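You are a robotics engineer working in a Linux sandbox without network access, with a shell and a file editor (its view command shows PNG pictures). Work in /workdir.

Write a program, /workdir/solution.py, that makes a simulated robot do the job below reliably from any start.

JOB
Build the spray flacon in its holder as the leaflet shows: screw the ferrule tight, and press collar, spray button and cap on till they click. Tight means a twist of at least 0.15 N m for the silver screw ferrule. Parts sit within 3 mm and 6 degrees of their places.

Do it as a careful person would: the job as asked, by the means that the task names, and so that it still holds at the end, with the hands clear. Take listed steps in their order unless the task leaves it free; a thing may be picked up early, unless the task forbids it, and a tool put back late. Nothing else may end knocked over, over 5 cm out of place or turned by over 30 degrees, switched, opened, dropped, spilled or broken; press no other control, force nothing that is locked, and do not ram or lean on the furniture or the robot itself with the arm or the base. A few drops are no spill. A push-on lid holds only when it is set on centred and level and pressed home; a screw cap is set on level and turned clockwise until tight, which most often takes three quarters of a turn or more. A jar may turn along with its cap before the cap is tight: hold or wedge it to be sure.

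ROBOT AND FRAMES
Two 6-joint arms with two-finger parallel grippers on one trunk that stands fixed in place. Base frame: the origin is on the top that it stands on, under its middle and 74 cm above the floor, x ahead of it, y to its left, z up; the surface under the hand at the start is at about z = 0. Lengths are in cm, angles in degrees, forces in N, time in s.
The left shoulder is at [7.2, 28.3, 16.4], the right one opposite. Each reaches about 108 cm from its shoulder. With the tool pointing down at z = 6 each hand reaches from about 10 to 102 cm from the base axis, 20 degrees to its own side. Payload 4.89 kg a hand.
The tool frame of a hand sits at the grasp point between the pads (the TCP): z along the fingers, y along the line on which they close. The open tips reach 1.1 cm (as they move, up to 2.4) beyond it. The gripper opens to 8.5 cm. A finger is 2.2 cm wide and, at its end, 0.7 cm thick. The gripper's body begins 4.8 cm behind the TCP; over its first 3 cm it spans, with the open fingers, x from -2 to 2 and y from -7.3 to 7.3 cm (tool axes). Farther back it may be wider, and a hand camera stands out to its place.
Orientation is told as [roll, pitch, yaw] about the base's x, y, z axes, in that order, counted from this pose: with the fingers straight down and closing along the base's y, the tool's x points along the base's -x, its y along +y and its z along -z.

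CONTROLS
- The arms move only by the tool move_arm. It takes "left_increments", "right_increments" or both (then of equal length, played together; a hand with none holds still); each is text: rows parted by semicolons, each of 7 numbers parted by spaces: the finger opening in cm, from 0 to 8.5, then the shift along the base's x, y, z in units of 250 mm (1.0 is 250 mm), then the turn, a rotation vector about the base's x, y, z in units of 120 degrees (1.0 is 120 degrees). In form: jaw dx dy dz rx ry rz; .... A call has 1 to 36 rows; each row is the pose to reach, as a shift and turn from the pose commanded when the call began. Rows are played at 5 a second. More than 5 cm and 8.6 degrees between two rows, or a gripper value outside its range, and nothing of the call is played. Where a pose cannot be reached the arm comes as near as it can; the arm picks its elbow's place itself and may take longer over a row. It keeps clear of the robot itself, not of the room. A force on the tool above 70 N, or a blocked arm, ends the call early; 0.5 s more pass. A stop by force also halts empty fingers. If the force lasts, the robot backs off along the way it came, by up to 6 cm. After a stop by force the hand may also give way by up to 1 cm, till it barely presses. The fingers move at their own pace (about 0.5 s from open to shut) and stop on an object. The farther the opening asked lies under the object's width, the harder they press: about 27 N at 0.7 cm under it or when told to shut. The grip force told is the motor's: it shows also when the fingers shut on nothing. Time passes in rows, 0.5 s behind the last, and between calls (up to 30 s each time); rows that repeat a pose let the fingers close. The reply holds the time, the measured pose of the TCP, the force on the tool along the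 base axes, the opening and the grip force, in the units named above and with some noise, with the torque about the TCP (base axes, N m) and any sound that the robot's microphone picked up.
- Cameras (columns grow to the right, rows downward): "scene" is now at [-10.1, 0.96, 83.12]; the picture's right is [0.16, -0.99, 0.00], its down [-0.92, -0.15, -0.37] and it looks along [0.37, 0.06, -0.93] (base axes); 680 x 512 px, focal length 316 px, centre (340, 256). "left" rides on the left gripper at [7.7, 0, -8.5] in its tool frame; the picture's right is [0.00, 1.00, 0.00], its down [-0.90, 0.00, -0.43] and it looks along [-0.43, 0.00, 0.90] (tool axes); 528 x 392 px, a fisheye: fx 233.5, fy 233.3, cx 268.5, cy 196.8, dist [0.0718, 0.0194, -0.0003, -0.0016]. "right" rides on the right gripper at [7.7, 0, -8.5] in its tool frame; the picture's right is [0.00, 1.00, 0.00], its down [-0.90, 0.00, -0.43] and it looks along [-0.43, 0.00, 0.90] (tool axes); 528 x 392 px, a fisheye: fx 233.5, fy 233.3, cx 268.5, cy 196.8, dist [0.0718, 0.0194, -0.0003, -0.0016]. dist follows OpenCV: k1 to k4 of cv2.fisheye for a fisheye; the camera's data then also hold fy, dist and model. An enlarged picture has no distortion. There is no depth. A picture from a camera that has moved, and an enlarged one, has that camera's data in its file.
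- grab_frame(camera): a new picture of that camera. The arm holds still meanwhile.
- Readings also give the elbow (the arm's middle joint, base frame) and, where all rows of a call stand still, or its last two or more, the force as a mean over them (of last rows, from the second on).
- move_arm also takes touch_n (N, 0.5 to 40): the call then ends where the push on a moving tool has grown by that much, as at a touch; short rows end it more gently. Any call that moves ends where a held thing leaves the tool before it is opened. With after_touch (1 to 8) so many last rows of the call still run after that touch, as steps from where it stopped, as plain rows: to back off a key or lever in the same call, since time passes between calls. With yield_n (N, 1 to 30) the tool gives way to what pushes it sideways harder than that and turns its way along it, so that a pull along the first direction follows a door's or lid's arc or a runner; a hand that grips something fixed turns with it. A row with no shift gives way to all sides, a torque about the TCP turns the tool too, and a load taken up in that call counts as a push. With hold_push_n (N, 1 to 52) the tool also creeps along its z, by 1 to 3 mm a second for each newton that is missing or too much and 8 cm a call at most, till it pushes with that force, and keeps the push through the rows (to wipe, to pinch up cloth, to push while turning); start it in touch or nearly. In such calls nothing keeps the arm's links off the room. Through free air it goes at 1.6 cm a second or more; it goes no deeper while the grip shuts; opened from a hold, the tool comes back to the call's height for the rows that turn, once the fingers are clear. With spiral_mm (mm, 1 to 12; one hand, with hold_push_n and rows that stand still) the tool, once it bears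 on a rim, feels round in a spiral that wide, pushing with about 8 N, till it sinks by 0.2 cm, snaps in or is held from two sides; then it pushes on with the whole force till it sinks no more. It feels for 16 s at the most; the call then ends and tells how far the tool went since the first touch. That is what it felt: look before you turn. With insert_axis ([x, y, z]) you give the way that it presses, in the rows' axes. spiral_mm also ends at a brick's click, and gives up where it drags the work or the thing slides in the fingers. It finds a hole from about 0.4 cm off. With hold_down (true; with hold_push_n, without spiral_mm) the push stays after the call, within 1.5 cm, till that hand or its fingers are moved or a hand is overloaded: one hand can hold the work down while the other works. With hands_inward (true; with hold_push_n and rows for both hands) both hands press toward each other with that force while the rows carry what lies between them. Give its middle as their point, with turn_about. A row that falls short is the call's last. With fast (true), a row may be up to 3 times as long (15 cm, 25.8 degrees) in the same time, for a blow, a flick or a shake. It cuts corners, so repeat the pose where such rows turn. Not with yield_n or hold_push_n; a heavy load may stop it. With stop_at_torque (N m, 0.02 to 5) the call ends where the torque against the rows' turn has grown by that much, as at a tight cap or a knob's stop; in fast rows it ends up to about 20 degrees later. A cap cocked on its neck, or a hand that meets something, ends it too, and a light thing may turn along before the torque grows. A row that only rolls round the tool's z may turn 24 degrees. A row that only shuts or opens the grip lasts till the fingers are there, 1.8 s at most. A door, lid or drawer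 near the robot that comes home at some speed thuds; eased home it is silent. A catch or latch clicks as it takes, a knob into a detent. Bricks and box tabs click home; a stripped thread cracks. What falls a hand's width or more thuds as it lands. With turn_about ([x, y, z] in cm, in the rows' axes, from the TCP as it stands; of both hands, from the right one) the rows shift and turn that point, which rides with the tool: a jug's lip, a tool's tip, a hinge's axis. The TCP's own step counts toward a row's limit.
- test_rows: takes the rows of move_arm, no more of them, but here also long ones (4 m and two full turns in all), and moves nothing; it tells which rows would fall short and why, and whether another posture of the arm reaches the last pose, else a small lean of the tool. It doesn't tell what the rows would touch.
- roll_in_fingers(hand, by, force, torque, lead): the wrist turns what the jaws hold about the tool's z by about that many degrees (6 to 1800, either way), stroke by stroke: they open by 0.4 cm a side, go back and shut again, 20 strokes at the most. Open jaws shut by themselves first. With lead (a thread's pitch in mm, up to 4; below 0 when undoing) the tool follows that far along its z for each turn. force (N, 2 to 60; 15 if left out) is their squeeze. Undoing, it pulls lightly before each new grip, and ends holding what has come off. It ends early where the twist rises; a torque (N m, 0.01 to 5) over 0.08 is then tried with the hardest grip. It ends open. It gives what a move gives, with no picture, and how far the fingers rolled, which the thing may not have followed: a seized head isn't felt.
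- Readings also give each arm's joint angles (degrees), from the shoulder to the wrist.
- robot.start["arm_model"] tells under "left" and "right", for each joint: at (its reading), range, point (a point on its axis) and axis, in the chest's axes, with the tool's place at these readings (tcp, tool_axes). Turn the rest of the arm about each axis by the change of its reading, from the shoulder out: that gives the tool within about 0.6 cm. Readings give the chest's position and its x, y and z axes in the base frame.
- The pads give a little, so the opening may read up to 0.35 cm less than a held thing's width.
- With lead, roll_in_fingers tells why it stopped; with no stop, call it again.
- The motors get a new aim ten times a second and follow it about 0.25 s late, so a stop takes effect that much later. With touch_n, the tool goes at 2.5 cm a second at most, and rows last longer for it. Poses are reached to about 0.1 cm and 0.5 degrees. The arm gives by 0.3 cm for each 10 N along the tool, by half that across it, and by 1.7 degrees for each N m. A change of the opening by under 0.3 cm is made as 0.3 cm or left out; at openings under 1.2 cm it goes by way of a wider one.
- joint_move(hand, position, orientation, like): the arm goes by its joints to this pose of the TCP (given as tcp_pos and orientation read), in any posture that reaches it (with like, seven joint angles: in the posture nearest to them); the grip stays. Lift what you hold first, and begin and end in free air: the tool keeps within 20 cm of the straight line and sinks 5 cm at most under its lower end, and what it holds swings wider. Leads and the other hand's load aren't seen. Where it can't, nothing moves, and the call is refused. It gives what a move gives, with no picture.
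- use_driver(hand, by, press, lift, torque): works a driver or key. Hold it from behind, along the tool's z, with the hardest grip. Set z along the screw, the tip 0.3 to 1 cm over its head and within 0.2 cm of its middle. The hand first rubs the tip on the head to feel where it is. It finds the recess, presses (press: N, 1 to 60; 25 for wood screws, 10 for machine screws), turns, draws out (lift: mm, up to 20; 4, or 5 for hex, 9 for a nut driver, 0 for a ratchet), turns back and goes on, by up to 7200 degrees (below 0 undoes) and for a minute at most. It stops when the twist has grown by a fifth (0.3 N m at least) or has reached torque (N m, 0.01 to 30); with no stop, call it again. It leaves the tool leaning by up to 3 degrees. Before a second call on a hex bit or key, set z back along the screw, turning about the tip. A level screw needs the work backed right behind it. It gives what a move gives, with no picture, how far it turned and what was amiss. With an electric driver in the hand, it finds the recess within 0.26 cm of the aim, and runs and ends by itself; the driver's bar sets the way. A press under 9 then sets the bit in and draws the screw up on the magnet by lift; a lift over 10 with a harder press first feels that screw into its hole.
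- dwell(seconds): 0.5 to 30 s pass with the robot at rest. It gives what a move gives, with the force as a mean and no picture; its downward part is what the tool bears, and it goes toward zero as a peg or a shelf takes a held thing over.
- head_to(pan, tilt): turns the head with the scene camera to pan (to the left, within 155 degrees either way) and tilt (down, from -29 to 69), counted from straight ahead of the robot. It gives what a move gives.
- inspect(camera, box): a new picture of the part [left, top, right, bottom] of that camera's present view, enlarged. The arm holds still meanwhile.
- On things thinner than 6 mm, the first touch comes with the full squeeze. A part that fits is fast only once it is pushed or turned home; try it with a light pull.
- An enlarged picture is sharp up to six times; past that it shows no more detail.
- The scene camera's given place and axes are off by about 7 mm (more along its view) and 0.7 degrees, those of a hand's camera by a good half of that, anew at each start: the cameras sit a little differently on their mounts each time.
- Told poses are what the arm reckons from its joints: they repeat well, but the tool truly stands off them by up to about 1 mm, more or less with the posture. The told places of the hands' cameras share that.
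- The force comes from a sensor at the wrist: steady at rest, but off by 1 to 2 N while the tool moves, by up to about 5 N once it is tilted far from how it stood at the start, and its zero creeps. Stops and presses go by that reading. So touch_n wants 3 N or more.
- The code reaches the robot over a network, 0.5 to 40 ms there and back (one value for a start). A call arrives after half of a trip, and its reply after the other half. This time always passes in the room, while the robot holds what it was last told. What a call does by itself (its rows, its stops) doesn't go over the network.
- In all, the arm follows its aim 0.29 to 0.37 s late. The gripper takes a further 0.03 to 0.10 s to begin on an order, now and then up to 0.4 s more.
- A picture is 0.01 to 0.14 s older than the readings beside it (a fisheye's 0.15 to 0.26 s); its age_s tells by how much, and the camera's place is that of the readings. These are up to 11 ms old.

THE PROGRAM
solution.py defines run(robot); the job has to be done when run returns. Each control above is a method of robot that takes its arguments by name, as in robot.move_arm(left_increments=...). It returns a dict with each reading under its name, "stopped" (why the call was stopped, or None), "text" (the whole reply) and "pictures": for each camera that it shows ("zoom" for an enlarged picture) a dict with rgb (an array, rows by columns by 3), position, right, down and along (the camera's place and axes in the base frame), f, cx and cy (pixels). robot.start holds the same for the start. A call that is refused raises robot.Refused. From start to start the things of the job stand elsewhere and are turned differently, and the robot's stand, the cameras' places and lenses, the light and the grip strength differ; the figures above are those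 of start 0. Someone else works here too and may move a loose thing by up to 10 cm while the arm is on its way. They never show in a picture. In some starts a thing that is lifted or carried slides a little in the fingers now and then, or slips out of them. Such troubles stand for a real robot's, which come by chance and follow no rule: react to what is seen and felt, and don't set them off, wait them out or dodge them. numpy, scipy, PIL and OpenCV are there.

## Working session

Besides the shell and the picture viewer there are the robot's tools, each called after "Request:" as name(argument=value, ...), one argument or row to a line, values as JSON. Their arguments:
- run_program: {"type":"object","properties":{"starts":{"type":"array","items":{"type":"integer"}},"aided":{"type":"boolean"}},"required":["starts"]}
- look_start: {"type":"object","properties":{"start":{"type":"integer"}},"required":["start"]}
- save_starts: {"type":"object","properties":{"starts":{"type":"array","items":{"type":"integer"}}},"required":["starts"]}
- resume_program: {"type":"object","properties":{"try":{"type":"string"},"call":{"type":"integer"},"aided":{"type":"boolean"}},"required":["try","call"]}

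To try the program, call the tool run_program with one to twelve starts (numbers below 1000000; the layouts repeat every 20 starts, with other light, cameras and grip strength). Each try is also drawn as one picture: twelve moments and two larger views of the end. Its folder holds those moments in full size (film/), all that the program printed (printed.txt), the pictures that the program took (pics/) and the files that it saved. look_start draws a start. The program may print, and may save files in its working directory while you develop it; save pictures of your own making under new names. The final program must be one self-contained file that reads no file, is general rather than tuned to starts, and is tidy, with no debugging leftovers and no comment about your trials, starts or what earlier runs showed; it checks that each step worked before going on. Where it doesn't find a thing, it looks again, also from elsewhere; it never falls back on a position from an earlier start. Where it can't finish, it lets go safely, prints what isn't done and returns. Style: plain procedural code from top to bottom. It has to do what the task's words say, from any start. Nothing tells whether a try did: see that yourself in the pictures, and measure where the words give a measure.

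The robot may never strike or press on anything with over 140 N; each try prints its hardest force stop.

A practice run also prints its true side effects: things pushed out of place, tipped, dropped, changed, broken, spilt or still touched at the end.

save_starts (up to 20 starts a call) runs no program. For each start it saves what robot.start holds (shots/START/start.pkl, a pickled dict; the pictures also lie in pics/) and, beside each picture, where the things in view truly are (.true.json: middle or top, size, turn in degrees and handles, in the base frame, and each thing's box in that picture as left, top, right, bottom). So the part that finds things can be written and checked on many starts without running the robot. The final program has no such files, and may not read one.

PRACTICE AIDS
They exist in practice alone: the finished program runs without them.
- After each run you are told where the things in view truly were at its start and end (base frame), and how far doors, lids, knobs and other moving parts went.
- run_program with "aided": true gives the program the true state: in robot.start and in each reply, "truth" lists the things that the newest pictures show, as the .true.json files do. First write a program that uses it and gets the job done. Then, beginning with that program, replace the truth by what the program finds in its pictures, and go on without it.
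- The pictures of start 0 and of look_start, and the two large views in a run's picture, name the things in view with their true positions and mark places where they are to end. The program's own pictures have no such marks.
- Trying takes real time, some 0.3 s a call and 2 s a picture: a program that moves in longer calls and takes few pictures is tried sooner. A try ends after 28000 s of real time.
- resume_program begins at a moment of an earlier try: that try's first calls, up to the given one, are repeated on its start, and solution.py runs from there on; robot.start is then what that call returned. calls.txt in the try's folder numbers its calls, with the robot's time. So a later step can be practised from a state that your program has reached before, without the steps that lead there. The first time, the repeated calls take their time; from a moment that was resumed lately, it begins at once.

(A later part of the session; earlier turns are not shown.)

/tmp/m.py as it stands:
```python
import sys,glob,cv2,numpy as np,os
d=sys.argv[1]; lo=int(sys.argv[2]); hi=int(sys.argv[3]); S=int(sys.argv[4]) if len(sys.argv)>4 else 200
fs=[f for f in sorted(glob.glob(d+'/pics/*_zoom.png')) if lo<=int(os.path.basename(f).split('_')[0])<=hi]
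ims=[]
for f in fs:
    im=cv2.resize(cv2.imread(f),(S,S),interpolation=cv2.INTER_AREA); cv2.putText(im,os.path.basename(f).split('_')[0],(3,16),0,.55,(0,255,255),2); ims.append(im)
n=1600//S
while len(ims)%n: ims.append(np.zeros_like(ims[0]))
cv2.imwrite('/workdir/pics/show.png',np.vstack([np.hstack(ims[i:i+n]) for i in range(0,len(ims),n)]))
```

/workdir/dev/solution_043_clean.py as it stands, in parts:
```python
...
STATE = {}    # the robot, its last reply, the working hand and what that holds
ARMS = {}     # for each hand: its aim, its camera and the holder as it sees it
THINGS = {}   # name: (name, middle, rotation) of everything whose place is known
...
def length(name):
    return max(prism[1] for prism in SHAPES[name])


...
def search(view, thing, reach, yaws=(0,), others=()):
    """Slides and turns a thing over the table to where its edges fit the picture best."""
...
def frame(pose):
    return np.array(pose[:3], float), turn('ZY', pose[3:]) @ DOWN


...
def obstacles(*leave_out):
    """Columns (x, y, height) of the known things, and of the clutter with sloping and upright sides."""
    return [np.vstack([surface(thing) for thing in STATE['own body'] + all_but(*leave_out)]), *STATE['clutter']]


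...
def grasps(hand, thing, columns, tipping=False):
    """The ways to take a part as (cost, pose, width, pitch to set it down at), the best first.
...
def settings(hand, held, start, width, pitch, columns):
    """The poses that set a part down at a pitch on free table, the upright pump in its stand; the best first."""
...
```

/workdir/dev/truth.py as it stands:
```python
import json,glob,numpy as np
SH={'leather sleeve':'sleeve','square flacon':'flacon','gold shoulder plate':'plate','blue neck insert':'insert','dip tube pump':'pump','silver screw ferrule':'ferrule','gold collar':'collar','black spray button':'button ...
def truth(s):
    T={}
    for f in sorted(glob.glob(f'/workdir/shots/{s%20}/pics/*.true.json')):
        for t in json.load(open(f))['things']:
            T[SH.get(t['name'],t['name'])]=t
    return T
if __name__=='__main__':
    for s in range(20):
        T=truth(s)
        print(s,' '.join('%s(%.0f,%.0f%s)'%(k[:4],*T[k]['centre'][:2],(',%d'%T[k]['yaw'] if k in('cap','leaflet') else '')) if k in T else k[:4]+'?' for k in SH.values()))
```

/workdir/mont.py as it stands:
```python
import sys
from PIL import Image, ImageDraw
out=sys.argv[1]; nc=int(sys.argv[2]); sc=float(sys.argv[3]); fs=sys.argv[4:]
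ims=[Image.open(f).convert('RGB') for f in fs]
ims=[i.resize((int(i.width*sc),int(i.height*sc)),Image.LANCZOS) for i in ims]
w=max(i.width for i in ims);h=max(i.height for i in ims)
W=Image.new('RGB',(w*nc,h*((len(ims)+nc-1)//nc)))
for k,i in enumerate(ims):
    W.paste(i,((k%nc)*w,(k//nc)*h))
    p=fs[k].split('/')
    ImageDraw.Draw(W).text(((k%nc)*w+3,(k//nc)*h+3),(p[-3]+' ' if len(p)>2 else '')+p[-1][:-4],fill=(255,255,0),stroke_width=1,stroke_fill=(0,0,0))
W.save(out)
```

View /workdir/pics/show.png

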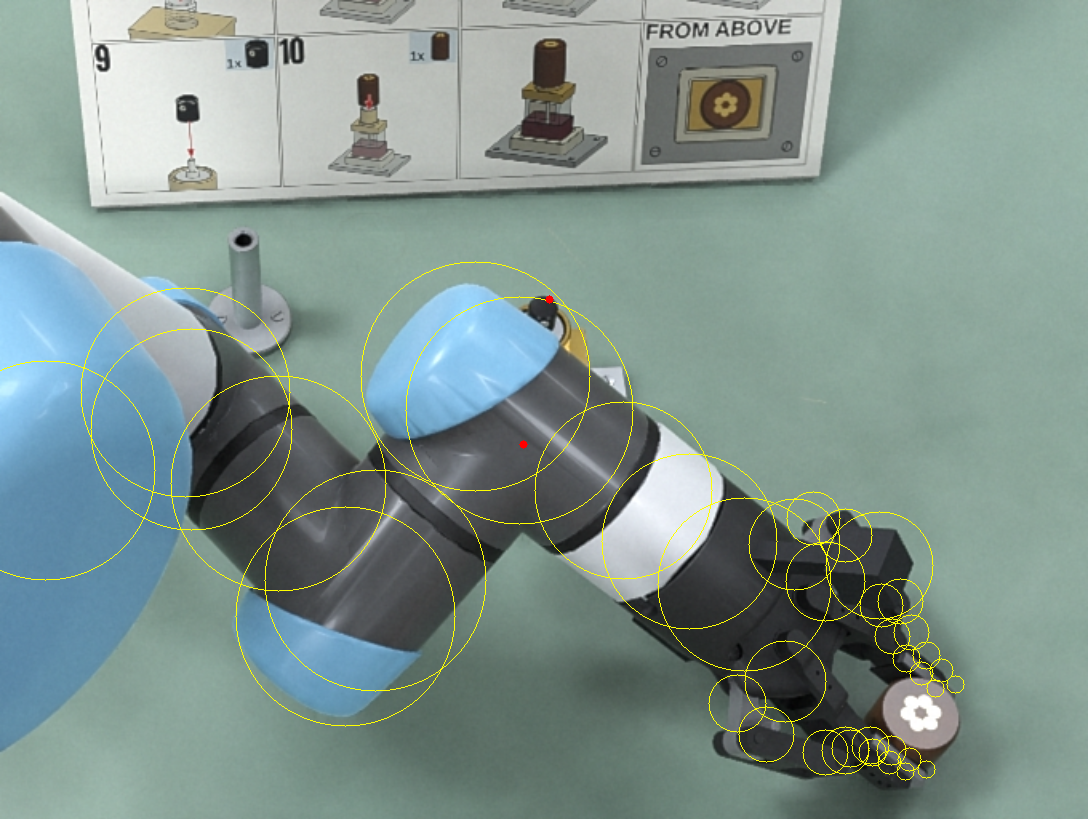

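```bash
cd /workdir; cat > dev/t63.py <<'EOF'
import numpy as np, importlib.util, pickle, glob, sys, re
from multiprocessing import Pool
def load(p):
    spec=importlib.util.spec_from_file_location('s',p); s=importlib.util.module_from_spec(spec); spec.loader.exec_module(s); return s
old,new=load('/workdir/dev/solution_043_clean.py'),load('/workdir/solution.py')
def job(f):
    L=pickle.load(open(f,'rb')); out=[]
    e=[x for x in L['log'] if x['who']=='approach' and len(x['built'])==8 and 'cap' in x['things']]
    if not e: return None
    e=e[0]
    for s in (old,new):
        s.THINGS.clear(); s.THINGS.update(e['things'])
        for h,y in (('left',42.),('right',-42.)): s.ARMS[h]={'base':np.array([6.01,y]),'pose':np.array([30,0,20,0,0.]),'jaw':5.3}
        s.STATE.update(built=e['built'],clutter=L['clutter'],failed=[],upset=False,hand=e['hand'],held=None,lean=e['lean'])
        feet=[('mast',(0,0))]+[('arm base',s.ARMS[h]['base']) for h in s.ARMS]
        s.STATE['own body']=[(n,np.r_[xy,s.length(n)/2],np.eye(3)) for n,xy in feet]
        cap=e['things']['cap']; r=[]
        for hand in (e['hand'],'left' if e['hand']=='right' else 'right'):
            col=s.obstacles('cap'); n=[]
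            for c,g,w,p in [w for w in s.grasps(hand,cap,col,True)[:4] if w[0]<.8]:
                pos,ax=s.frame(g)
                ends=s.settings(hand,('cap',(cap[1]-pos)@ax,ax.T@cap[2]),g,w,p,col)
                if ends:
                    b=new.hand_balls if s is new else None
                n.append(len(ends))
            r.append(n)
        out.append(r)
    return f.split('/')[-2],out
fs={}
for f in sorted(glob.glob('/workdir/runs/0[234]*/log.pkl')):
    k=int(re.search(r'start(\d+)',f)[1])%20; fs.setdefault(k,[]).append(f)
def best(k):
    for f in fs[k][::-1]:
        r=job(f)
        if r: return k,r
with Pool(4) as p:
    for r in p.imap(best,sorted(fs)): print(r,flush=True)
EOF
time python dev/t63.py 2>&1 | tail -30
```

```text
(0, ('040_start600', [[[301], []], [[253], []]]))
(1, ('035_start421', [[[285], [214]], [[231], []]]))
(2, ('034_start402', [[[], []], [[], []]]))
(3, ('040_start603', [[[], [186]], [[], [150]]]))
(4, ('034_start404', [[[357, 166], []], [[300, 128], []]]))
(5, ('033_start405', [[[], []], [[], []]]))
(6, ('040_start606', [[[512], [609, 377]], [[445], [556, 302]]]))
(7, ('033_start407', [[[422, 641], []], [[338, 575], []]]))
(8, ('033_start408', [[[], []], [[], []]]))
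(9, ('039_start609', [[[], []], [[], []]]))
(10, ('032_start210', [[[], [412, 652]], [[], [334, 592]]]))
(11, ('034_start431', [[[], []], [[], []]]))
(12, ('040_start612', [[[], []], [[], []]]))
(13, ('033_start413', [[[], [509]], [[], [449]]]))
(14, ('033_start414', [[[], []], [[], []]]))
(15, ('040_start615', [[[660, 403], []], [[602, 327], []]]))
(16, ('034_start416', [[[307], []], [[], []]]))
(17, ('040_start617', [[[], []], [[], []]]))
(18, ('040_start618', [[[], []], [[], []]]))
(19, ('040_start519', [[[154], []], [[120], []]]))
real	1m3.532s
user	2m0.267s
sys	0m1.141s
```

Request:
run_program(
  starts=[836,821,803,804,805,806,807,809,817,819,828,822],
)

```text
start 836: the program ran to its end; ended at 466 s after 260 calls; force stops 0; side effects: none; picture: runs/050_start836/film.png
truly, at the start (base frame, cm): leather sleeve middle [26.0, 16.6, 1.8], turned -57.0 degrees; square flacon middle [19.9, 7.9, 4.5], turned 74.0 degrees; gold shoulder plate middle [45.0, 6.8, 0.6], turned -167.0 degrees; blue neck insert middle [42.9, -1.0, 0.8], turned -127.0 degrees; dip tube pump middle [47.0, 0.5, 5.8], turned -90.0 degrees; silver screw ferrule middle [46.8, -28.1, 1.3], turned 163.0 degrees; gold collar middle [40.7, -25.3, 1.6], turned 12.0 degrees; black spray button middle [48.6, -14.9, 0.7], turned 100.0 degrees; walnut cap middle [21.6, -20.5, 1.9], turned 66.0 degrees; flacon leaflet middle [64.7, -11.9, 13.3], turned -90.0 degrees; red hose coupling middle [42.9, 28.5, 0.8], turned -90.0 degrees
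truly, at the end (base frame, cm): leather sleeve middle [38.0, -13.5, 2.6], turned -91.0 degrees; square flacon middle [38.0, -13.5, 5.7], turned 89.0 degrees; gold shoulder plate middle [38.0, -13.5, 8.1], turned -91.0 degrees; blue neck insert middle [38.0, -13.5, 10.0], turned -129.0 degrees; dip tube pump middle [37.9, -13.5, 7.7], turned -91.0 degrees; silver screw ferrule middle [38.0, -13.5, 10.4], turned 100.0 degrees; gold collar middle [38.0, -13.5, 10.3], turned 27.0 degrees; black spray button middle [37.9, -13.5, 12.9], turned -89.0 degrees; walnut cap middle [38.0, -13.5, 11.8], turned 30.0 degrees; flacon leaflet middle [64.7, -11.9, 13.3], turned -90.0 degrees
The flacon is built.

start 821: the program ran to its end; ended at 443 s after 240 calls; force stops 0; side effects: none; picture: runs/050_start821/film.png
truly, at the start (base frame, cm): leather sleeve middle [46.1, 37.5, 1.8], turned 71.0 degrees; square flacon middle [21.5, -1.4, 4.5], turned -118.0 degrees; gold shoulder plate middle [29.3, 29.9, 0.6], turned -38.0 degrees; blue neck insert middle [12.8, 29.8, 0.8], turned 120.0 degrees; dip tube pump middle [42.0, 20.5, 5.8], turned -90.0 degrees; silver screw ferrule middle [29.2, -19.9, 1.3], turned -104.0 degrees; gold collar middle [30.3, -4.9, 1.6], turned -10.0 degrees; black spray button middle [27.1, 21.9, 0.7], turned -46.0 degrees; walnut cap middle [35.8, -17.3, 1.9], turned 81.0 degrees; flacon leaflet middle [56.7, 6.8, 13.3], turned -95.0 degrees; red hose coupling middle [37.9, 48.5, 0.8], turned -90.0 degrees; red hose coupling middle [37.9, 58.5, 0.8], turned -90.0 degrees; blue hose coupling middle [37.9, 66.5, 0.8], turned -90.0 degrees
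truly, at the end (base frame, cm): leather sleeve middle [33.0, 6.5, 2.6], turned 89.0 degrees; square flacon middle [33.0, 6.5, 5.7], turned -91.0 degrees; gold shoulder plate middle [33.0, 6.6, 8.1], turned -91.0 degrees; blue neck insert middle [33.0, 6.5, 10.0], turned 102.0 degrees; dip tube pump middle [33.1, 6.5, 7.7], turned -93.0 degrees; silver screw ferrule middle [33.0, 6.5, 10.4], turned 22.0 degrees; gold collar middle [33.0, 6.5, 10.3], turned -11.0 degrees; black spray button middle [33.1, 6.5, 12.9], turned -90.0 degrees; walnut cap middle [33.0, 6.5, 11.8], turned 30.0 degrees; flacon leaflet middle [56.7, 6.8, 13.3], turned -95.0 degrees
The flacon is built.

start 803: the program ran to its end; ended at 411 s after 250 calls; force stops 0; side effects: none; picture: runs/050_start803/film.png
truly, at the start (base frame, cm): leather sleeve middle [46.9, 22.2, 1.8], turned -5.0 degrees; square flacon middle [24.5, 23.1, 4.5], turned 104.0 degrees; gold shoulder plate middle [4.2, 9.9, 0.6], turned -57.0 degrees; blue neck insert middle [37.5, 12.8, 0.8], turned -28.0 degrees; dip tube pump middle [37.0, 20.5, 5.8], turned -90.0 degrees; silver screw ferrule middle [14.7, -6.1, 1.3], turned 178.0 degrees; gold collar middle [15.4, -13.1, 1.6], turned 135.0 degrees; black spray button middle [30.8, -24.4, 0.7], turned 131.0 degrees; walnut cap middle [16.5, 6.8, 1.9], turned -53.0 degrees; flacon leaflet middle [53.9, -6.6, 13.3], turned -88.0 degrees; red hose coupling middle [32.9, 48.5, 0.8], turned -90.0 degrees; red hose coupling middle [32.9, 58.5, 0.8], turned -90.0 degrees; blue hose coupling middle [32.9, 66.5, 0.8], turned -90.0 degrees
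truly, at the end (base frame, cm): leather sleeve middle [28.1, 6.5, 2.6], turned -90.0 degrees; square flacon middle [28.1, 6.5, 5.7], turned 90.0 degrees; gold shoulder plate middle [28.1, 6.5, 8.1], turned -89.0 degrees; blue neck insert middle [28.1, 6.5, 10.0], turned -27.0 degrees; dip tube pump middle [28.1, 6.5, 7.7], turned -89.0 degrees; silver screw ferrule middle [28.1, 6.5, 10.4], turned -51.0 degrees; gold collar middle [28.1, 6.5, 10.3], turned 135.0 degrees; walnut cap middle [28.1, 6.5, 11.8], turned -90.0 degrees; flacon leaflet middle [53.9, -6.6, 13.3], turned -88.0 degrees
The flacon is built.

start 804: the program ran to its end; ended at 466 s after 271 calls; force stops 0; side effects: none; picture: runs/050_start804/film.png
truly, at the start (base frame, cm): leather sleeve middle [20.0, 8.9, 1.8], turned -102.0 degrees; square flacon middle [22.9, -12.3, 4.5], turned 140.0 degrees; gold shoulder plate middle [39.5, -9.0, 0.6], turned -41.0 degrees; blue neck insert middle [28.8, -24.1, 0.8], turned -94.0 degrees; dip tube pump middle [37.0, 10.5, 5.8], turned -90.0 degrees; silver screw ferrule middle [12.0, -25.2, 1.3], turned -57.0 degrees; gold collar middle [14.7, -1.5, 1.6], turned -168.0 degrees; black spray button middle [31.6, 7.7, 0.7], turned 41.0 degrees; walnut cap middle [35.9, -22.7, 1.9], turned -80.0 degrees; flacon leaflet middle [54.8, -13.6, 13.3], turned -92.0 degrees; red hose coupling middle [32.9, 38.5, 0.8], turned -90.0 degrees
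truly, at the end (base frame, cm): leather sleeve middle [28.0, -3.6, 2.6], turned -90.0 degrees; square flacon middle [28.0, -3.5, 5.7], turned 90.0 degrees; gold shoulder plate middle [28.0, -3.5, 8.1], turned -90.0 degrees; blue neck insert middle [28.1, -3.6, 10.0], turned -92.0 degrees; dip tube pump middle [28.1, -3.5, 7.7], turned -89.0 degrees; gold collar middle [28.0, -3.5, 10.3], turned -167.0 degrees; black spray button middle [28.1, -3.5, 12.9], turned -91.0 degrees; walnut cap middle [28.0, -3.5, 11.8], turned -90.0 degrees; flacon leaflet middle [54.8, -13.6, 13.3], turned -92.0 degrees
The flacon is built.

start 805: the program ran to its end; ended at 513 s after 286 calls; force stops 0; side effects: none; picture: runs/050_start805/film.png
truly, at the start (base frame, cm): leather sleeve middle [10.2, 21.6, 1.8], turned -53.0 degrees; square flacon middle [30.3, -1.9, 4.5], turned 8.0 degrees; gold shoulder plate middle [21.1, -13.4, 0.6], turned -58.0 degrees; blue neck insert middle [16.4, -6.0, 0.8], turned -114.0 degrees; dip tube pump middle [32.0, 15.5, 5.8], turned -90.0 degrees; silver screw ferrule middle [30.8, 11.5, 1.3], turned -168.0 degrees; gold collar middle [9.8, -18.1, 1.6], turned 7.0 degrees; walnut cap middle [16.6, -31.4, 1.9], turned 54.0 degrees; flacon leaflet middle [49.4, -4.6, 13.3], turned -93.0 degrees
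truly, at the end (base frame, cm): leather sleeve middle [23.0, 1.5, 2.6], turned -91.0 degrees; square flacon middle [23.0, 1.5, 5.7], turned 90.0 degrees; gold shoulder plate middle [23.0, 1.4, 8.1], turned -90.0 degrees; silver screw ferrule middle [23.0, 1.5, 10.4], turned -33.0 degrees; gold collar middle [23.0, 1.5, 10.3], turned -112.0 degrees; walnut cap middle [23.0, 1.5, 11.8], turned -89.0 degrees; flacon leaflet middle [49.4, -4.6, 13.3], turned -93.0 degrees
The cap has slipped out of the fingers.
The flacon is built.

start 806: the program ran to its end; ended at 419 s after 226 calls; force stops 0; side effects: none; picture: runs/050_start806/film.png
truly, at the start (base frame, cm): leather sleeve middle [40.0, 13.8, 1.8], turned -149.0 degrees; square flacon middle [20.6, 3.8, 4.5], turned 81.0 degrees; gold shoulder plate middle [36.4, 27.1, 0.6], turned -75.0 degrees; blue neck insert middle [24.6, 17.9, 0.8], turned 117.0 degrees; dip tube pump middle [47.0, 10.5, 5.8], turned -90.0 degrees; silver screw ferrule middle [29.8, -1.7, 1.3], turned 49.0 degrees; gold collar middle [22.8, -22.6, 1.6], turned 90.0 degrees; black spray button middle [14.8, -4.8, 0.7], turned 158.0 degrees; walnut cap middle [21.2, -3.9, 1.9], turned 126.0 degrees; red hose coupling middle [42.9, 38.5, 0.8], turned -90.0 degrees; flacon leaflet middle [60.3, 2.3, 13.3], turned -89.0 degrees; red hose coupling middle [42.9, 48.5, 0.8], turned -90.0 degrees; blue hose coupling middle [42.9, 56.5, 0.8], turned -90.0 degrees
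truly, at the end (base frame, cm): leather sleeve middle [38.0, -3.5, 2.6], turned -90.0 degrees; square flacon middle [38.1, -3.6, 5.7], turned 90.0 degrees; gold shoulder plate middle [38.1, -3.5, 8.1], turned -90.0 degrees; blue neck insert middle [38.1, -3.6, 10.0], turned 101.0 degrees; dip tube pump middle [38.0, -3.5, 7.7], turned -91.0 degrees; silver screw ferrule middle [38.1, -3.6, 10.4], turned -108.0 degrees; gold collar middle [38.1, -3.6, 10.3], turned 120.0 degrees; black spray button middle [38.0, -3.5, 12.9], turned -91.0 degrees; walnut cap middle [38.1, -3.6, 11.8], turned 90.0 degrees; flacon leaflet middle [60.3, 2.3, 13.3], turned -89.0 degrees
The flacon is built.

start 807: the program ran to its end; ended at 393 s after 223 calls; force stops 0; side effects: none; picture: runs/050_start807/film.png
truly, at the start (base frame, cm): leather sleeve middle [47.3, 31.5, 1.8], turned 123.0 degrees; square flacon middle [36.4, 25.5, 4.5], turned 140.0 degrees; gold shoulder plate middle [29.7, -8.7, 0.6], turned 153.0 degrees; blue neck insert middle [22.3, 5.5, 0.8], turned 53.0 degrees; dip tube pump middle [47.0, 15.5, 5.8], turned -90.0 degrees; silver screw ferrule middle [42.7, -11.0, 1.3], turned -108.0 degrees; gold collar middle [17.5, -1.9, 1.6], turned 53.0 degrees; black spray button middle [48.3, -18.7, 0.7], turned -86.0 degrees; walnut cap middle [27.8, 6.6, 1.9], turned -92.0 degrees; flacon leaflet middle [62.3, -1.8, 13.3], turned -88.0 degrees; red hose coupling middle [42.9, 43.5, 0.8], turned -90.0 degrees; red hose coupling middle [42.9, 53.5, 0.8], turned -90.0 degrees; blue hose coupling middle [42.9, 61.5, 0.8], turned -90.0 degrees
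truly, at the end (base frame, cm): leather sleeve middle [38.0, 1.5, 2.6], turned 89.0 degrees; square flacon middle [38.1, 1.5, 5.7], turned 89.0 degrees; gold shoulder plate middle [38.1, 1.5, 8.1], turned 89.0 degrees; blue neck insert middle [38.0, 1.5, 10.0], turned 50.0 degrees; dip tube pump middle [38.0, 1.5, 7.7], turned -93.0 degrees; silver screw ferrule middle [38.1, 1.5, 10.4], turned 26.0 degrees; gold collar middle [38.1, 1.5, 10.3], turned 69.0 degrees; black spray button middle [38.0, 1.5, 12.9], turned -89.0 degrees; walnut cap middle [38.1, 1.5, 11.8], turned -90.0 degrees; flacon leaflet middle [62.3, -1.8, 13.3], turned -88.0 degrees
The flacon is built.

start 809: the program ran to its end; ended at 454 s after 226 calls; force stops 0; side effects: none; picture: runs/050_start809/film.png
truly, at the start (base frame, cm): leather sleeve middle [33.1, -7.9, 1.8], turned 91.0 degrees; square flacon middle [42.9, 20.7, 4.5], turned -48.0 degrees; gold shoulder plate middle [10.6, -0.9, 0.6], turned 142.0 degrees; blue neck insert middle [20.8, 3.8, 0.8], turned -80.0 degrees; dip tube pump middle [32.0, 5.5, 5.8], turned -90.0 degrees; silver screw ferrule middle [6.1, -9.0, 1.3], turned -61.0 degrees; gold collar middle [4.4, -21.1, 1.6], turned 46.0 degrees; black spray button middle [33.2, -17.9, 0.7], turned -165.0 degrees; walnut cap middle [17.9, -23.0, 1.9], turned -72.0 degrees; flacon leaflet middle [48.7, -7.9, 13.3], turned -92.0 degrees
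truly, at the end (base frame, cm): leather sleeve middle [23.0, -8.5, 2.6], turned 90.0 degrees; square flacon middle [23.0, -8.6, 5.7], turned -90.0 degrees; gold shoulder plate middle [23.0, -8.5, 8.1], turned -90.0 degrees; blue neck insert middle [23.0, -8.6, 10.0], turned -80.0 degrees; dip tube pump middle [23.0, -8.6, 7.7], turned -108.0 degrees; gold collar middle [23.0, -8.6, 10.3], turned 31.0 degrees; black spray button middle [23.0, -8.6, 12.9], turned -92.0 degrees; walnut cap middle [23.0, -8.6, 11.8], turned -90.0 degrees; flacon leaflet middle [48.7, -7.9, 13.3], turned -92.0 degrees
The flacon is built.

start 817: the program ran to its end; ended at 479 s after 270 calls; force stops 0; side effects: none; picture: runs/050_start817/film.png
truly, at the start (base frame, cm): leather sleeve middle [23.7, -21.1, 1.8], turned 56.0 degrees; square flacon middle [19.8, 28.3, 4.5], turned -156.0 degrees; gold shoulder plate middle [9.0, -5.4, 0.6], turned 147.0 degrees; dip tube pump middle [37.0, 10.5, 5.8], turned -90.0 degrees; silver screw ferrule middle [37.7, 1.1, 1.3], turned -73.0 degrees; gold collar middle [32.5, -23.5, 1.6], turned 126.0 degrees; black spray button middle [42.6, -18.6, 0.7], turned 150.0 degrees; walnut cap middle [38.6, -11.0, 1.9], turned -108.0 degrees; flacon leaflet middle [55.6, -4.5, 13.3], turned -90.0 degrees
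truly, at the end (base frame, cm): leather sleeve middle [28.0, -3.5, 2.6], turned 89.0 degrees; square flacon middle [28.1, -3.4, 5.7], turned -91.0 degrees; gold shoulder plate middle [28.1, -3.4, 8.1], turned 89.0 degrees; dip tube pump middle [28.0, -3.4, 7.7], turned -93.0 degrees; silver screw ferrule middle [28.1, -3.4, 10.4], turned 18.0 degrees; gold collar middle [28.1, -3.4, 10.3], turned 108.0 degrees; black spray button middle [28.0, -3.4, 12.9], turned -89.0 degrees; walnut cap middle [28.1, -3.4, 11.8], turned -150.0 degrees; flacon leaflet middle [55.6, -4.5, 13.3], turned -90.0 degrees
The flacon is built.

start 819: the program ran to its end; ended at 469 s after 270 calls; force stops 0; side effects: none; picture: runs/050_start819/film.png
truly, at the start (base frame, cm): leather sleeve middle [21.7, 30.3, 1.8], turned 11.0 degrees; square flacon middle [26.6, 15.1, 4.5], turned -19.0 degrees; gold shoulder plate middle [17.2, -2.1, 0.6], turned -123.0 degrees; blue neck insert middle [16.8, 8.0, 0.8], turned -40.0 degrees; dip tube pump middle [37.0, 20.5, 5.8], turned -90.0 degrees; silver screw ferrule middle [14.0, 16.5, 1.3], turned -161.0 degrees; gold collar middle [26.3, -6.8, 1.6], turned 77.0 degrees; black spray button middle [33.2, 18.4, 0.7], turned -136.0 degrees; walnut cap middle [11.2, -19.3, 1.9], turned -171.0 degrees; flacon leaflet middle [54.4, 7.2, 13.3], turned -90.0 degrees
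truly, at the end (base frame, cm): leather sleeve middle [28.0, 6.5, 2.6], turned 89.0 degrees; square flacon middle [28.0, 6.5, 5.7], turned -90.0 degrees; gold shoulder plate middle [28.0, 6.5, 8.1], turned -91.0 degrees; dip tube pump middle [28.1, 6.4, 7.7], turned -90.0 degrees; gold collar middle [28.0, 6.5, 10.3], turned 61.0 degrees; black spray button middle [28.1, 6.4, 12.9], turned -89.0 degrees; walnut cap middle [28.0, 6.5, 11.8], turned -90.0 degrees; flacon leaflet middle [54.4, 7.2, 13.3], turned -90.0 degrees
The flacon is built.

start 828: the program ran to its end; ended at 748 s after 483 calls; force stops 0; side effects: none; picture: runs/050_start828/film.png
truly, at the start (base frame, cm): leather sleeve middle [11.4, 26.1, 1.8], turned -83.0 degrees; square flacon middle [38.0, 30.5, 4.5], turned 120.0 degrees; gold shoulder plate middle [34.5, 40.7, 0.6], turned -53.0 degrees; blue neck insert middle [21.7, 18.7, 0.8], turned -126.0 degrees; dip tube pump middle [47.0, 25.5, 5.8], turned -90.0 degrees; silver screw ferrule middle [30.3, -5.5, 1.3], turned -169.0 degrees; gold collar middle [56.2, -7.1, 1.6], turned -169.0 degrees; black spray button middle [49.1, 6.0, 0.7], turned -156.0 degrees; walnut cap middle [28.2, 17.0, 1.9], turned -146.0 degrees; red hose coupling middle [42.9, 53.5, 0.8], turned -90.0 degrees; red hose coupling middle [42.9, 63.5, 0.8], turned -90.0 degrees; flacon leaflet middle [64.2, 22.0, 13.3], turned -90.0 degrees; blue hose coupling middle [42.9, 71.5, 0.8], turned -90.0 degrees
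truly, at the end (base frame, cm): leather sleeve middle [38.0, 11.4, 2.6], turned -90.0 degrees; square flacon middle [38.0, 11.4, 5.7], turned 90.0 degrees; gold shoulder plate middle [38.1, 11.4, 8.1], turned -90.0 degrees; blue neck insert middle [38.1, 11.4, 10.0], turned -137.0 degrees; dip tube pump middle [38.1, 11.4, 7.7], turned -102.0 degrees; silver screw ferrule middle [38.0, 11.4, 10.4], turned -70.0 degrees; gold collar middle [38.0, 11.4, 10.3], turned -167.0 degrees; black spray button middle [38.1, 11.4, 12.9], turned -89.0 degrees; walnut cap middle [38.0, 11.4, 11.8], turned -90.0 degrees; flacon leaflet middle [64.2, 22.0, 13.3], turned -90.0 degrees
The flacon is built.

start 822: the program ran to its end; ended at 506 s after 275 calls; force stops 0; side effects: none; picture: runs/050_start822/film.png
truly, at the start (base frame, cm): leather sleeve middle [22.4, 23.4, 1.8], turned 126.0 degrees; square flacon middle [28.1, 10.6, 4.5], turned 49.0 degrees; gold shoulder plate middle [19.3, 7.3, 0.6], turned 154.0 degrees; blue neck insert middle [27.4, -19.0, 0.8], turned -167.0 degrees; dip tube pump middle [37.0, 10.5, 5.8], turned -90.0 degrees; silver screw ferrule middle [32.4, -19.0, 1.3], turned 159.0 degrees; gold collar middle [8.6, -1.1, 1.6], turned 166.0 degrees; black spray button middle [18.1, -29.3, 0.7], turned -22.0 degrees; walnut cap middle [28.8, -40.6, 1.9], turned 44.0 degrees; flacon leaflet middle [49.9, -14.2, 13.3], turned -85.0 degrees; red hose coupling middle [32.9, 38.5, 0.8], turned -90.0 degrees
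truly, at the end (base frame, cm): leather sleeve middle [28.0, -3.5, 2.6], turned 90.0 degrees; square flacon middle [28.1, -3.6, 5.7], turned 90.0 degrees; gold shoulder plate middle [28.1, -3.6, 8.1], turned 90.0 degrees; blue neck insert middle [28.1, -3.6, 10.0], turned 178.0 degrees; dip tube pump middle [28.1, -3.6, 7.7], turned -90.0 degrees; silver screw ferrule middle [28.1, -3.6, 10.4], turned 105.0 degrees; gold collar middle [28.1, -3.6, 10.3], turned -178.0 degrees; black spray button middle [28.1, -3.6, 12.9], turned -89.0 degrees; walnut cap middle [28.1, -3.6, 11.8], turned 30.0 degrees; flacon leaflet middle [49.9, -14.2, 13.3], turned -85.0 degrees
The flacon is built.
```

```bash
cd /workdir; cp solution.py dev/solution_050_clean.py; rm -rf dev/src_050; cp -r src dev/src_050; ls runs/050_start828/pics | grep -c zoom.png; python /tmp/m.py runs/050_start828 0 900 120
```

```text
133
```

View /workdir/pics/show.png

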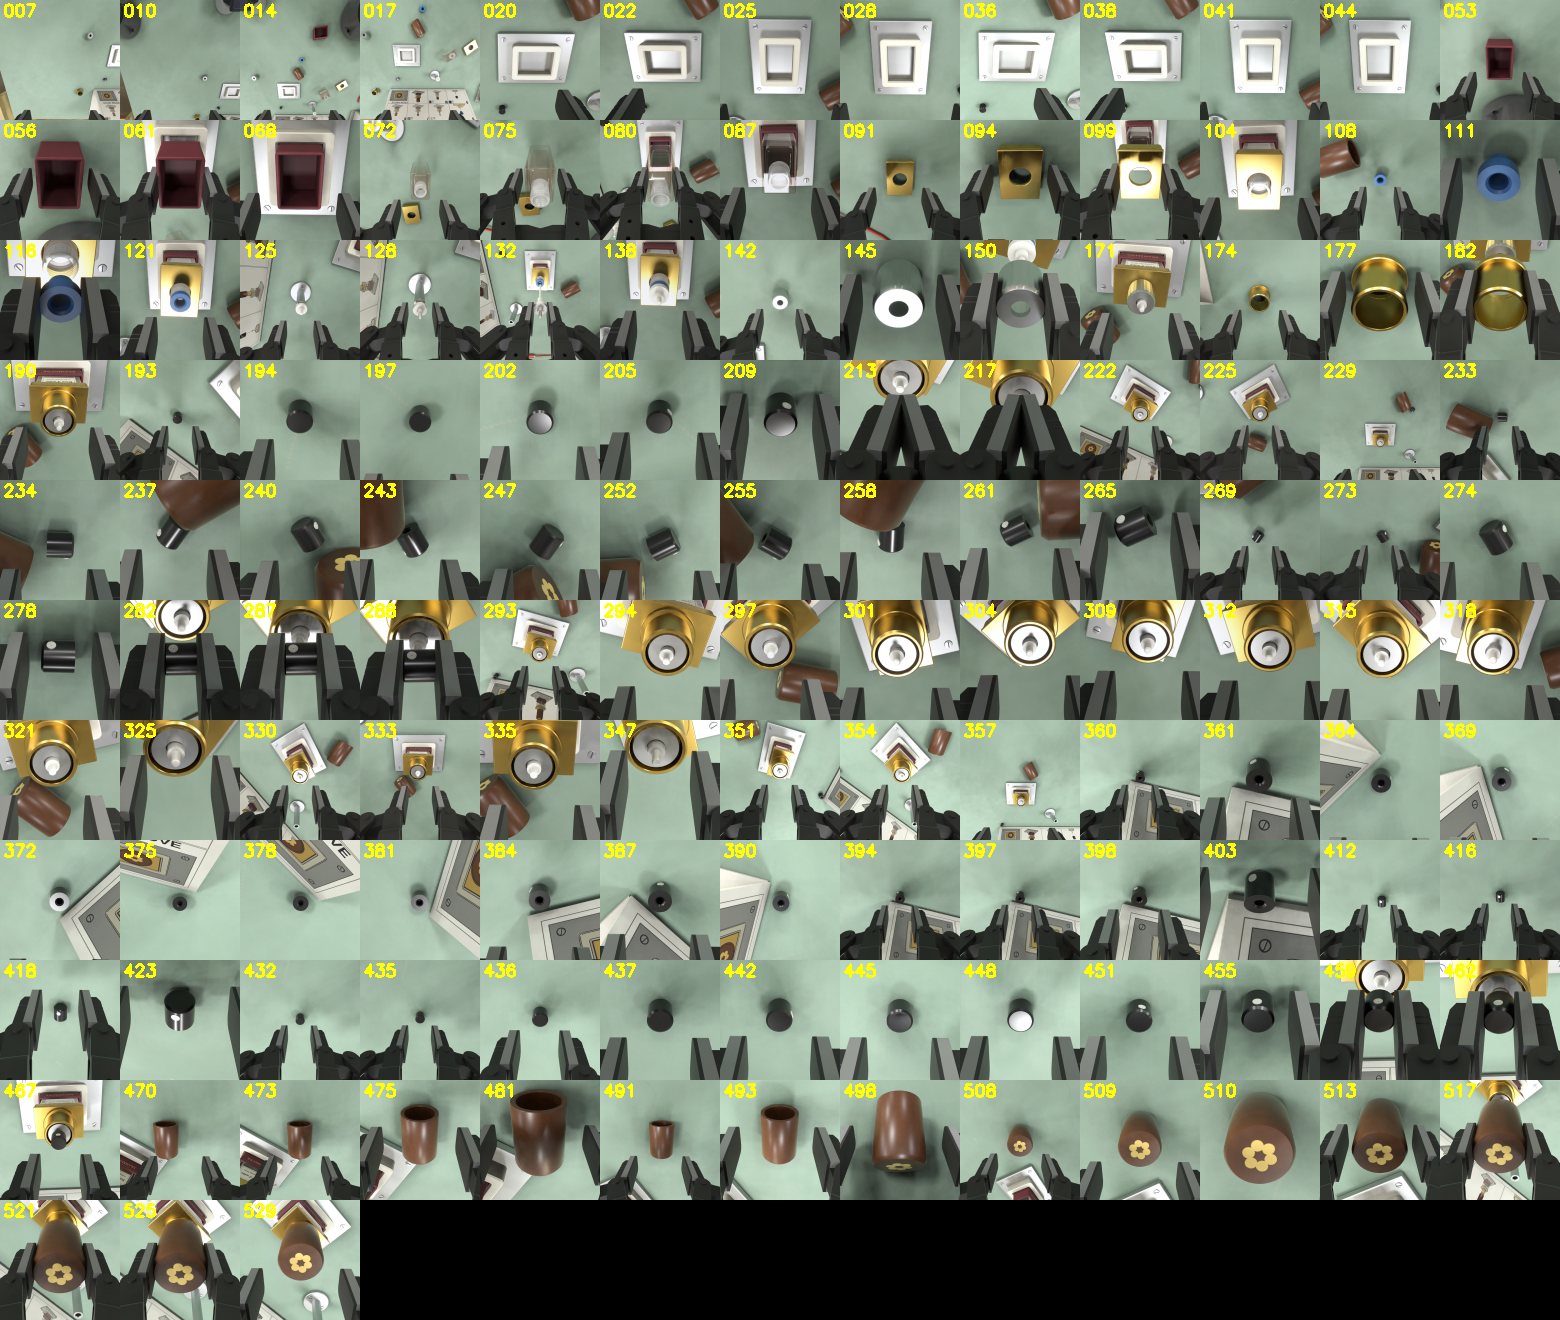

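```bash
cd /workdir; cat runs/050_start828/printed.txt; paste <(grep inspect runs/050_start828/calls.txt | awk '{print $1,$2}') <(ls runs/050_start828/pics | grep zoom.png) | sed -n 44,52p; sed -n 176,196p runs/050_start828/calls.txt | tr '\n' '|';  python mont.py pics/show.png 4 0.75 runs/050_start828/pics/{209,213,217,222,234,265,274,278}_zoom.png
```

```text
The flacon is built.
170 316.6	202_zoom.png
173 320.9	205_zoom.png
177 325.9	209_zoom.png
181 331.8	213_zoom.png
184 335.3	217_zoom.png
189 340.9	222_zoom.png
192 345.2	225_zoom.png
196 350.9	229_zoom.png
199 355.4	233_zoom.png
176 325.9 s move_arm|177 325.9 s inspect|178 327.3 s move_arm|179 328.2 s move_arm|180 331.8 s move_arm|181 331.8 s inspect|182 333.2 s move_arm|183 335.3 s move_arm|184 335.3 s inspect|185 336.9 s move_arm|186 338.1 s move_arm|187 339.4 s test_rows|188 340.9 s move_arm|189 340.9 s inspect|190 341.1 s test_rows|191 345.2 s move_arm|192 345.2 s inspect|193 345.5 s test_rows|194 345.6 s test_rows|195 350.9 s move_arm|196 350.9 s inspect|
```

View /workdir/pics/show.png

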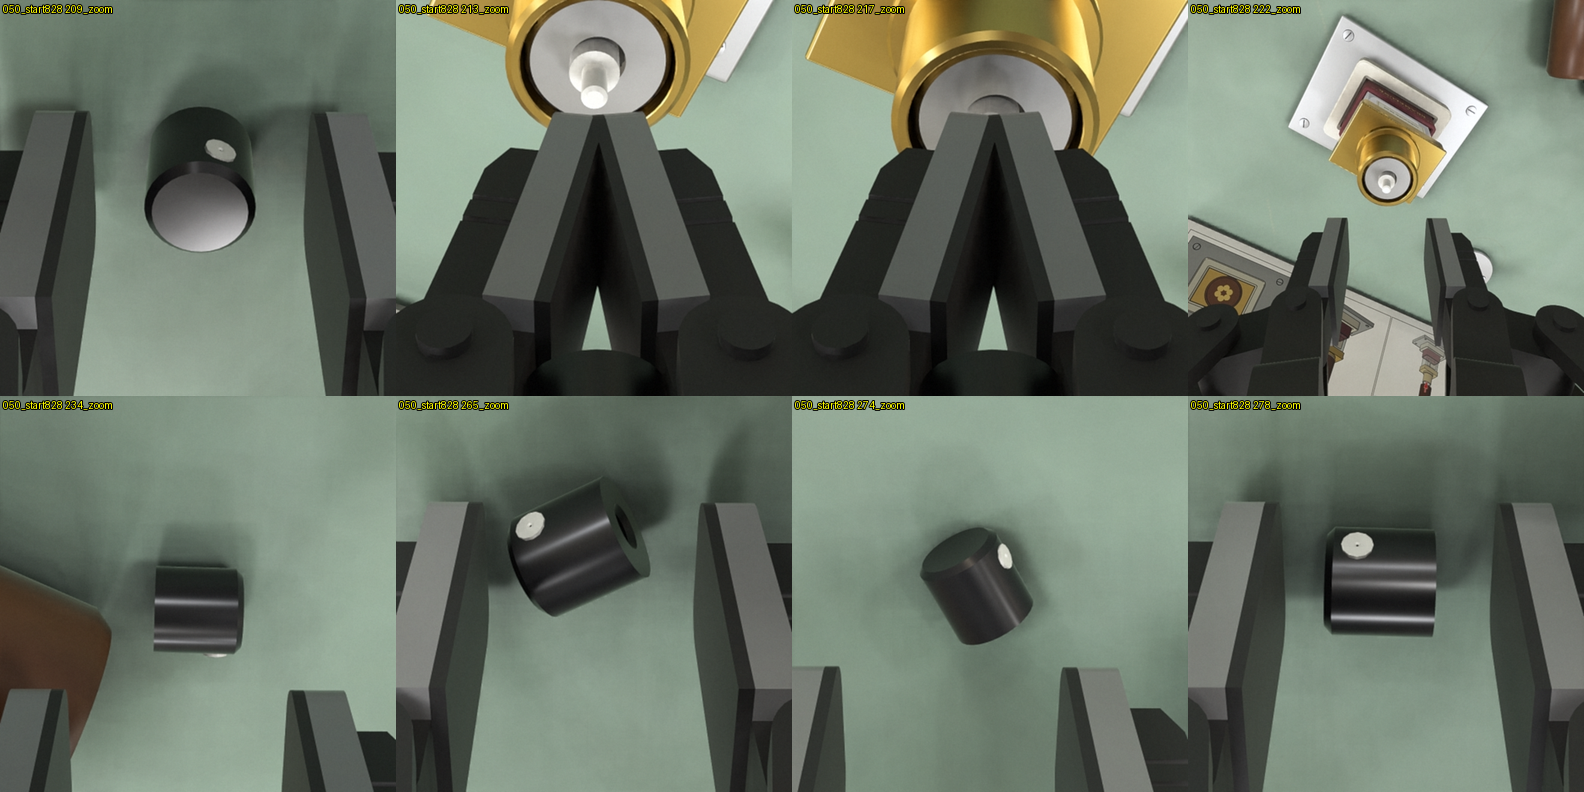

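```bash
cd /workdir; cat > solution.py <<'EOF'
def run(robot):
    print(robot.start['text'][:700])
    robot.grab_frame(camera='right')
    robot.grab_frame(camera='left')
EOF
cat dev/lib.py | head -60; cat dev/t61.py | head -30
```

```text
import sys,glob,json,pickle,time
sys.path.insert(0,'/workdir/dev')
from truth import truth
for f in sorted(glob.glob('/workdir/src/*.py')): exec(compile(open(f).read(),f,'exec'))
np.set_printoptions(suppress=True,linewidth=200,precision=3)
def load(f):
    d=json.load(open(f[:-4]+'.json')); d={k:(np.array(v) if isinstance(v,list) else v) for k,v in d.items()}
    d['rgb']=cv2.imread(f)[...,::-1].copy(); return d
def overlay(view,things,sc=2,im=None,col=(255,0,0),others=()):
    if im is None: im=cv2.resize(view['rgb'],None,fx=sc,fy=sc,interpolation=cv2.INTER_CUBIC)
    for t in things:
        for u in project(view,edges(t,view['eye'],others)[0]): 
            if abs(u).max()<5000: cv2.circle(im,(int((u[0]+.5)*sc*16-8),int((u[1]+.5)*sc*16-8)),14,col,-1,cv2.LINE_AA,4)
    return im
def save(f,ims,nc):
    h=max(i.shape[0] for i in ims);w=max(i.shape[1] for i in ims)
    W=np.zeros((h*((len(ims)+nc-1)//nc),w*nc,3),np.uint8)
    for k,i in enumerate(ims):
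        if i.ndim==2: i=np.dstack([i]*3)
        W[k//nc*h:k//nc*h+i.shape[0],k%nc*w:k%nc*w+i.shape[1]]=i
    cv2.imwrite(f,W[...,::-1])
def true_thing(n,t):
    R=turn('z',t['yaw'])
    if n=='cap' and t['tilt']>45: R=R@turn('y',-90)
    z={'cap':1.95,'pump':5.75}.get(n,length(n)/2)
    return (n,np.array([*t['centre'][:2],z]),R)
def getrun(d):
    d=glob.glob(f'/workdir/runs/{d}*')[0]
    L=pickle.load(open(d+'/log.pkl','rb'))['log']; F=sorted(glob.glob(d+'/pics/*_zoom.png'))[-len(L):]
    for l,f in zip(L,F): l['file']=f
    if '015_' in d:
        off=np.mean([l['told'][0]-(l['tool'][0]+l['tool'][1]@[7.7,0,-8.5]) for l in L],0)
        for l in L:
            l['told']=(l['told'][0]-off,l['told'][1])
            l['things']={k:(t[0],t[1]-off*[1,1,0],t[2]) for k,t in l['things'].items()}
    return L
def getview(l):
    d=load(l['file']); d['position']=l['told'][0]
    return dict(make_view(d,l['mount']),robot=[('palm',l['tool'][0]-5*l['tool'][1][:,2],l['tool'][1])]+getfingers(l)+[(n,np.r_[xy,length(n)/2],np.eye(3)) for n,xy in (('mast',(0,0)),('arm base',(6,42)),('arm base',(6,-42)))])
def getfingers(l):
    p,R=l['tool']; w=l['width']
    return [('finger',p+R@[0,s*(w/2+.35),tip_reach(w)-2],R) for s in(-1,1)]
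def inhand(l):
    p,R=l['tool']; n,m,Q=l['held']; return (n,p+R@m,R@Q)
def label(im,s):
    im=np.ascontiguousarray(im); cv2.putText(im,s,(4,16),0,.55,(0,0,0),3); cv2.putText(im,s,(4,16),0,.55,(255,255,0),1); return im
exec(open('/workdir/dev/lib.py').read())
ims=[]
for d in sorted(glob.glob('/workdir/runs/%s_*'%sys.argv[1])):
    F=sorted(glob.glob(d+'/pics/*_zoom.png'))
    if not F: continue
    P=[json.load(open(f[:-4]+'.json')) for f in F]
    def aim(p,z):
        a=np.array(p['along']); e=np.array(p['position']); return e+a*(z-e[2])/a[2]
    last=P[-1]; H=aim(last,13.4)
    c=[i for i,p in enumerate(P[:-1]) if abs(p['f']/last['f']-1)<.08 and np.linalg.norm(aim(p,12.5)[:2]-H[:2])<2 and -.9<last['position'][2]-p['position'][2]<-.2]
    i=c[-1]
    im=cv2.imread(F[i])[...,::-1]; h=im.shape[0]
    im=cv2.resize(im[h//4:3*h//4,h//4:3*h//4],(320,320),interpolation=cv2.INTER_CUBIC)
    a=np.array(P[i]['along'])
    ims.append(label(im,'%s seen from %d'%(d[-3:],np.degrees(np.arctan2(-a[1],-a[0])))))
save('/workdir/pics/show.png',ims,4)
```

Request:
resume_program(
  try="050_start828",
  call=178,
)

```text
start 828: the program ran to its end; ended at 327 s after 2 calls; force stops 0; side effects: fl button is still touched; picture: runs/051_start828/film.png
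truly, at the start (base frame, cm): leather sleeve middle [11.4, 26.1, 1.8], turned -83.0 degrees; square flacon middle [38.0, 30.5, 4.5], turned 120.0 degrees; gold shoulder plate middle [34.5, 40.7, 0.6], turned -53.0 degrees; blue neck insert middle [21.7, 18.7, 0.8], turned -126.0 degrees; dip tube pump middle [47.0, 25.5, 5.8], turned -90.0 degrees; silver screw ferrule middle [30.3, -5.5, 1.3], turned -169.0 degrees; gold collar middle [56.2, -7.1, 1.6], turned -169.0 degrees; black spray button middle [49.1, 6.0, 0.7], turned -156.0 degrees; walnut cap middle [28.2, 17.0, 1.9], turned -146.0 degrees; red hose coupling middle [42.9, 53.5, 0.8], turned -90.0 degrees; red hose coupling middle [42.9, 63.5, 0.8], turned -90.0 degrees; flacon leaflet middle [64.2, 22.0, 13.3], turned -90.0 degrees; blue hose coupling middle [42.9, 71.5, 0.8], turned -90.0 degrees
truly, at the end (base frame, cm): leather sleeve middle [38.0, 11.5, 2.6], turned -91.0 degrees; square flacon middle [38.1, 11.6, 5.7], turned 89.0 degrees; gold shoulder plate middle [38.1, 11.6, 8.1], turned -91.0 degrees; silver screw ferrule middle [38.1, 11.6, 10.4], turned -71.0 degrees; gold collar middle [38.1, 11.6, 10.3], turned -168.0 degrees; black spray button middle [49.1, 6.0, 0.7], turned -156.0 degrees; walnut cap middle [28.2, 17.0, 1.9], turned -146.0 degrees; flacon leaflet middle [64.2, 22.0, 13.3], turned -90.0 degrees
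t: 327.3
left_tcp_pos: [-19.92, 86.8, 39.95]
left_orientation: [0.1, -0.1, 135.0]
left_wrist_force: [-0.1, -0.1, 0.1]
left_mean force: [-0.02, -0.12, 0.22]
left_torque: [0.01, 0.02, -0.02]
left_grip_width: 8.53
left_grip_force: 0.2
left_joint angles: [-135.0, 1.5, 0.0, 80.8, 82.5, 90.1, 0.0]
left_elbow: [5.68, 43.3, 58.92]
right_tcp_pos: [49.11, 5.99, 2.85]
right_orientation: [-0.2, 0.1, -44.8]
right_wrist_force: [0.6, -1.0, 0.8]
right_mean force: [0.55, -0.92, 0.9]
right_torque: [0.15, 0.08, 0.0]
right_grip_width: 1.36
right_grip_force: 28.1
right_joint angles: [36.1, 32.8, 0.0, 96.9, 129.5, 89.9, 80.9]
right_elbow: [24.19, -27.91, 52.1]
right joints allow a turn about the tool's z of: [90.
```

Request:
resume_program(
  try="050_start828",
  call=180,
)

```text
start 828: the program ran to its end; ended at 332 s after 2 calls; force stops 0; side effects: fl button is still touched; picture: runs/052_start828/film.png
truly, at the start (base frame, cm): leather sleeve middle [11.4, 26.1, 1.8], turned -83.0 degrees; square flacon middle [38.0, 30.5, 4.5], turned 120.0 degrees; gold shoulder plate middle [34.5, 40.7, 0.6], turned -53.0 degrees; blue neck insert middle [21.7, 18.7, 0.8], turned -126.0 degrees; dip tube pump middle [47.0, 25.5, 5.8], turned -90.0 degrees; silver screw ferrule middle [30.3, -5.5, 1.3], turned -169.0 degrees; gold collar middle [56.2, -7.1, 1.6], turned -169.0 degrees; black spray button middle [49.1, 6.0, 0.7], turned -156.0 degrees; walnut cap middle [28.2, 17.0, 1.9], turned -146.0 degrees; red hose coupling middle [42.9, 53.5, 0.8], turned -90.0 degrees; red hose coupling middle [42.9, 63.5, 0.8], turned -90.0 degrees; flacon leaflet middle [64.2, 22.0, 13.3], turned -90.0 degrees; blue hose coupling middle [42.9, 71.5, 0.8], turned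 -90.0 degrees
truly, at the end (base frame, cm): leather sleeve middle [38.0, 11.5, 2.6], turned -91.0 degrees; square flacon middle [38.1, 11.6, 5.7], turned 89.0 degrees; gold shoulder plate middle [38.1, 11.6, 8.1], turned -91.0 degrees; dip tube pump middle [38.1, 11.5, 7.7], turned -103.0 degrees; silver screw ferrule middle [38.1, 11.6, 10.4], turned -71.0 degrees; gold collar middle [38.1, 11.6, 10.3], turned -168.0 degrees; black spray button middle [38.0, 11.6, 15.1], turned -87.0 degrees; walnut cap middle [28.2, 17.0, 1.9], turned -146.0 degrees; flacon leaflet middle [64.2, 22.0, 13.3], turned -90.0 degrees
t: 331.8
left_tcp_pos: [-19.92, 86.8, 39.95]
left_orientation: [0.0, -0.1, 135.0]
left_wrist_force: [0.0, -0.2, 0.2]
left_mean force: [0.04, -0.06, 0.2]
left_torque: [0.02, 0.04, -0.01]
left_grip_width: 8.53
left_grip_force: 0.2
left_joint angles: [-135.0, 1.5, 0.0, 80.8, 82.5, 90.0, 0.0]
left_elbow: [5.68, 43.3, 58.92]
right_tcp_pos: [38.02, 11.57, 17.27]
right_orientation: [-0.1, 0.1, 23.8]
right_wrist_force: [0.5, -0.7, 0.5]
right_mean force: [0.47, -0.6, 0.34]
right_torque: [0.13, 0.06, 0.0]
right_grip_width: 1.36
right_grip_force: 28.1
right_joint angles: [46.8, 20.2, 0.0, 91.9, 112.0, 90.1, 23.0]
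right_elbow: [15.59, -30.81, 56.3]
right joints allow a turn about the tool's z of: [150.0
```

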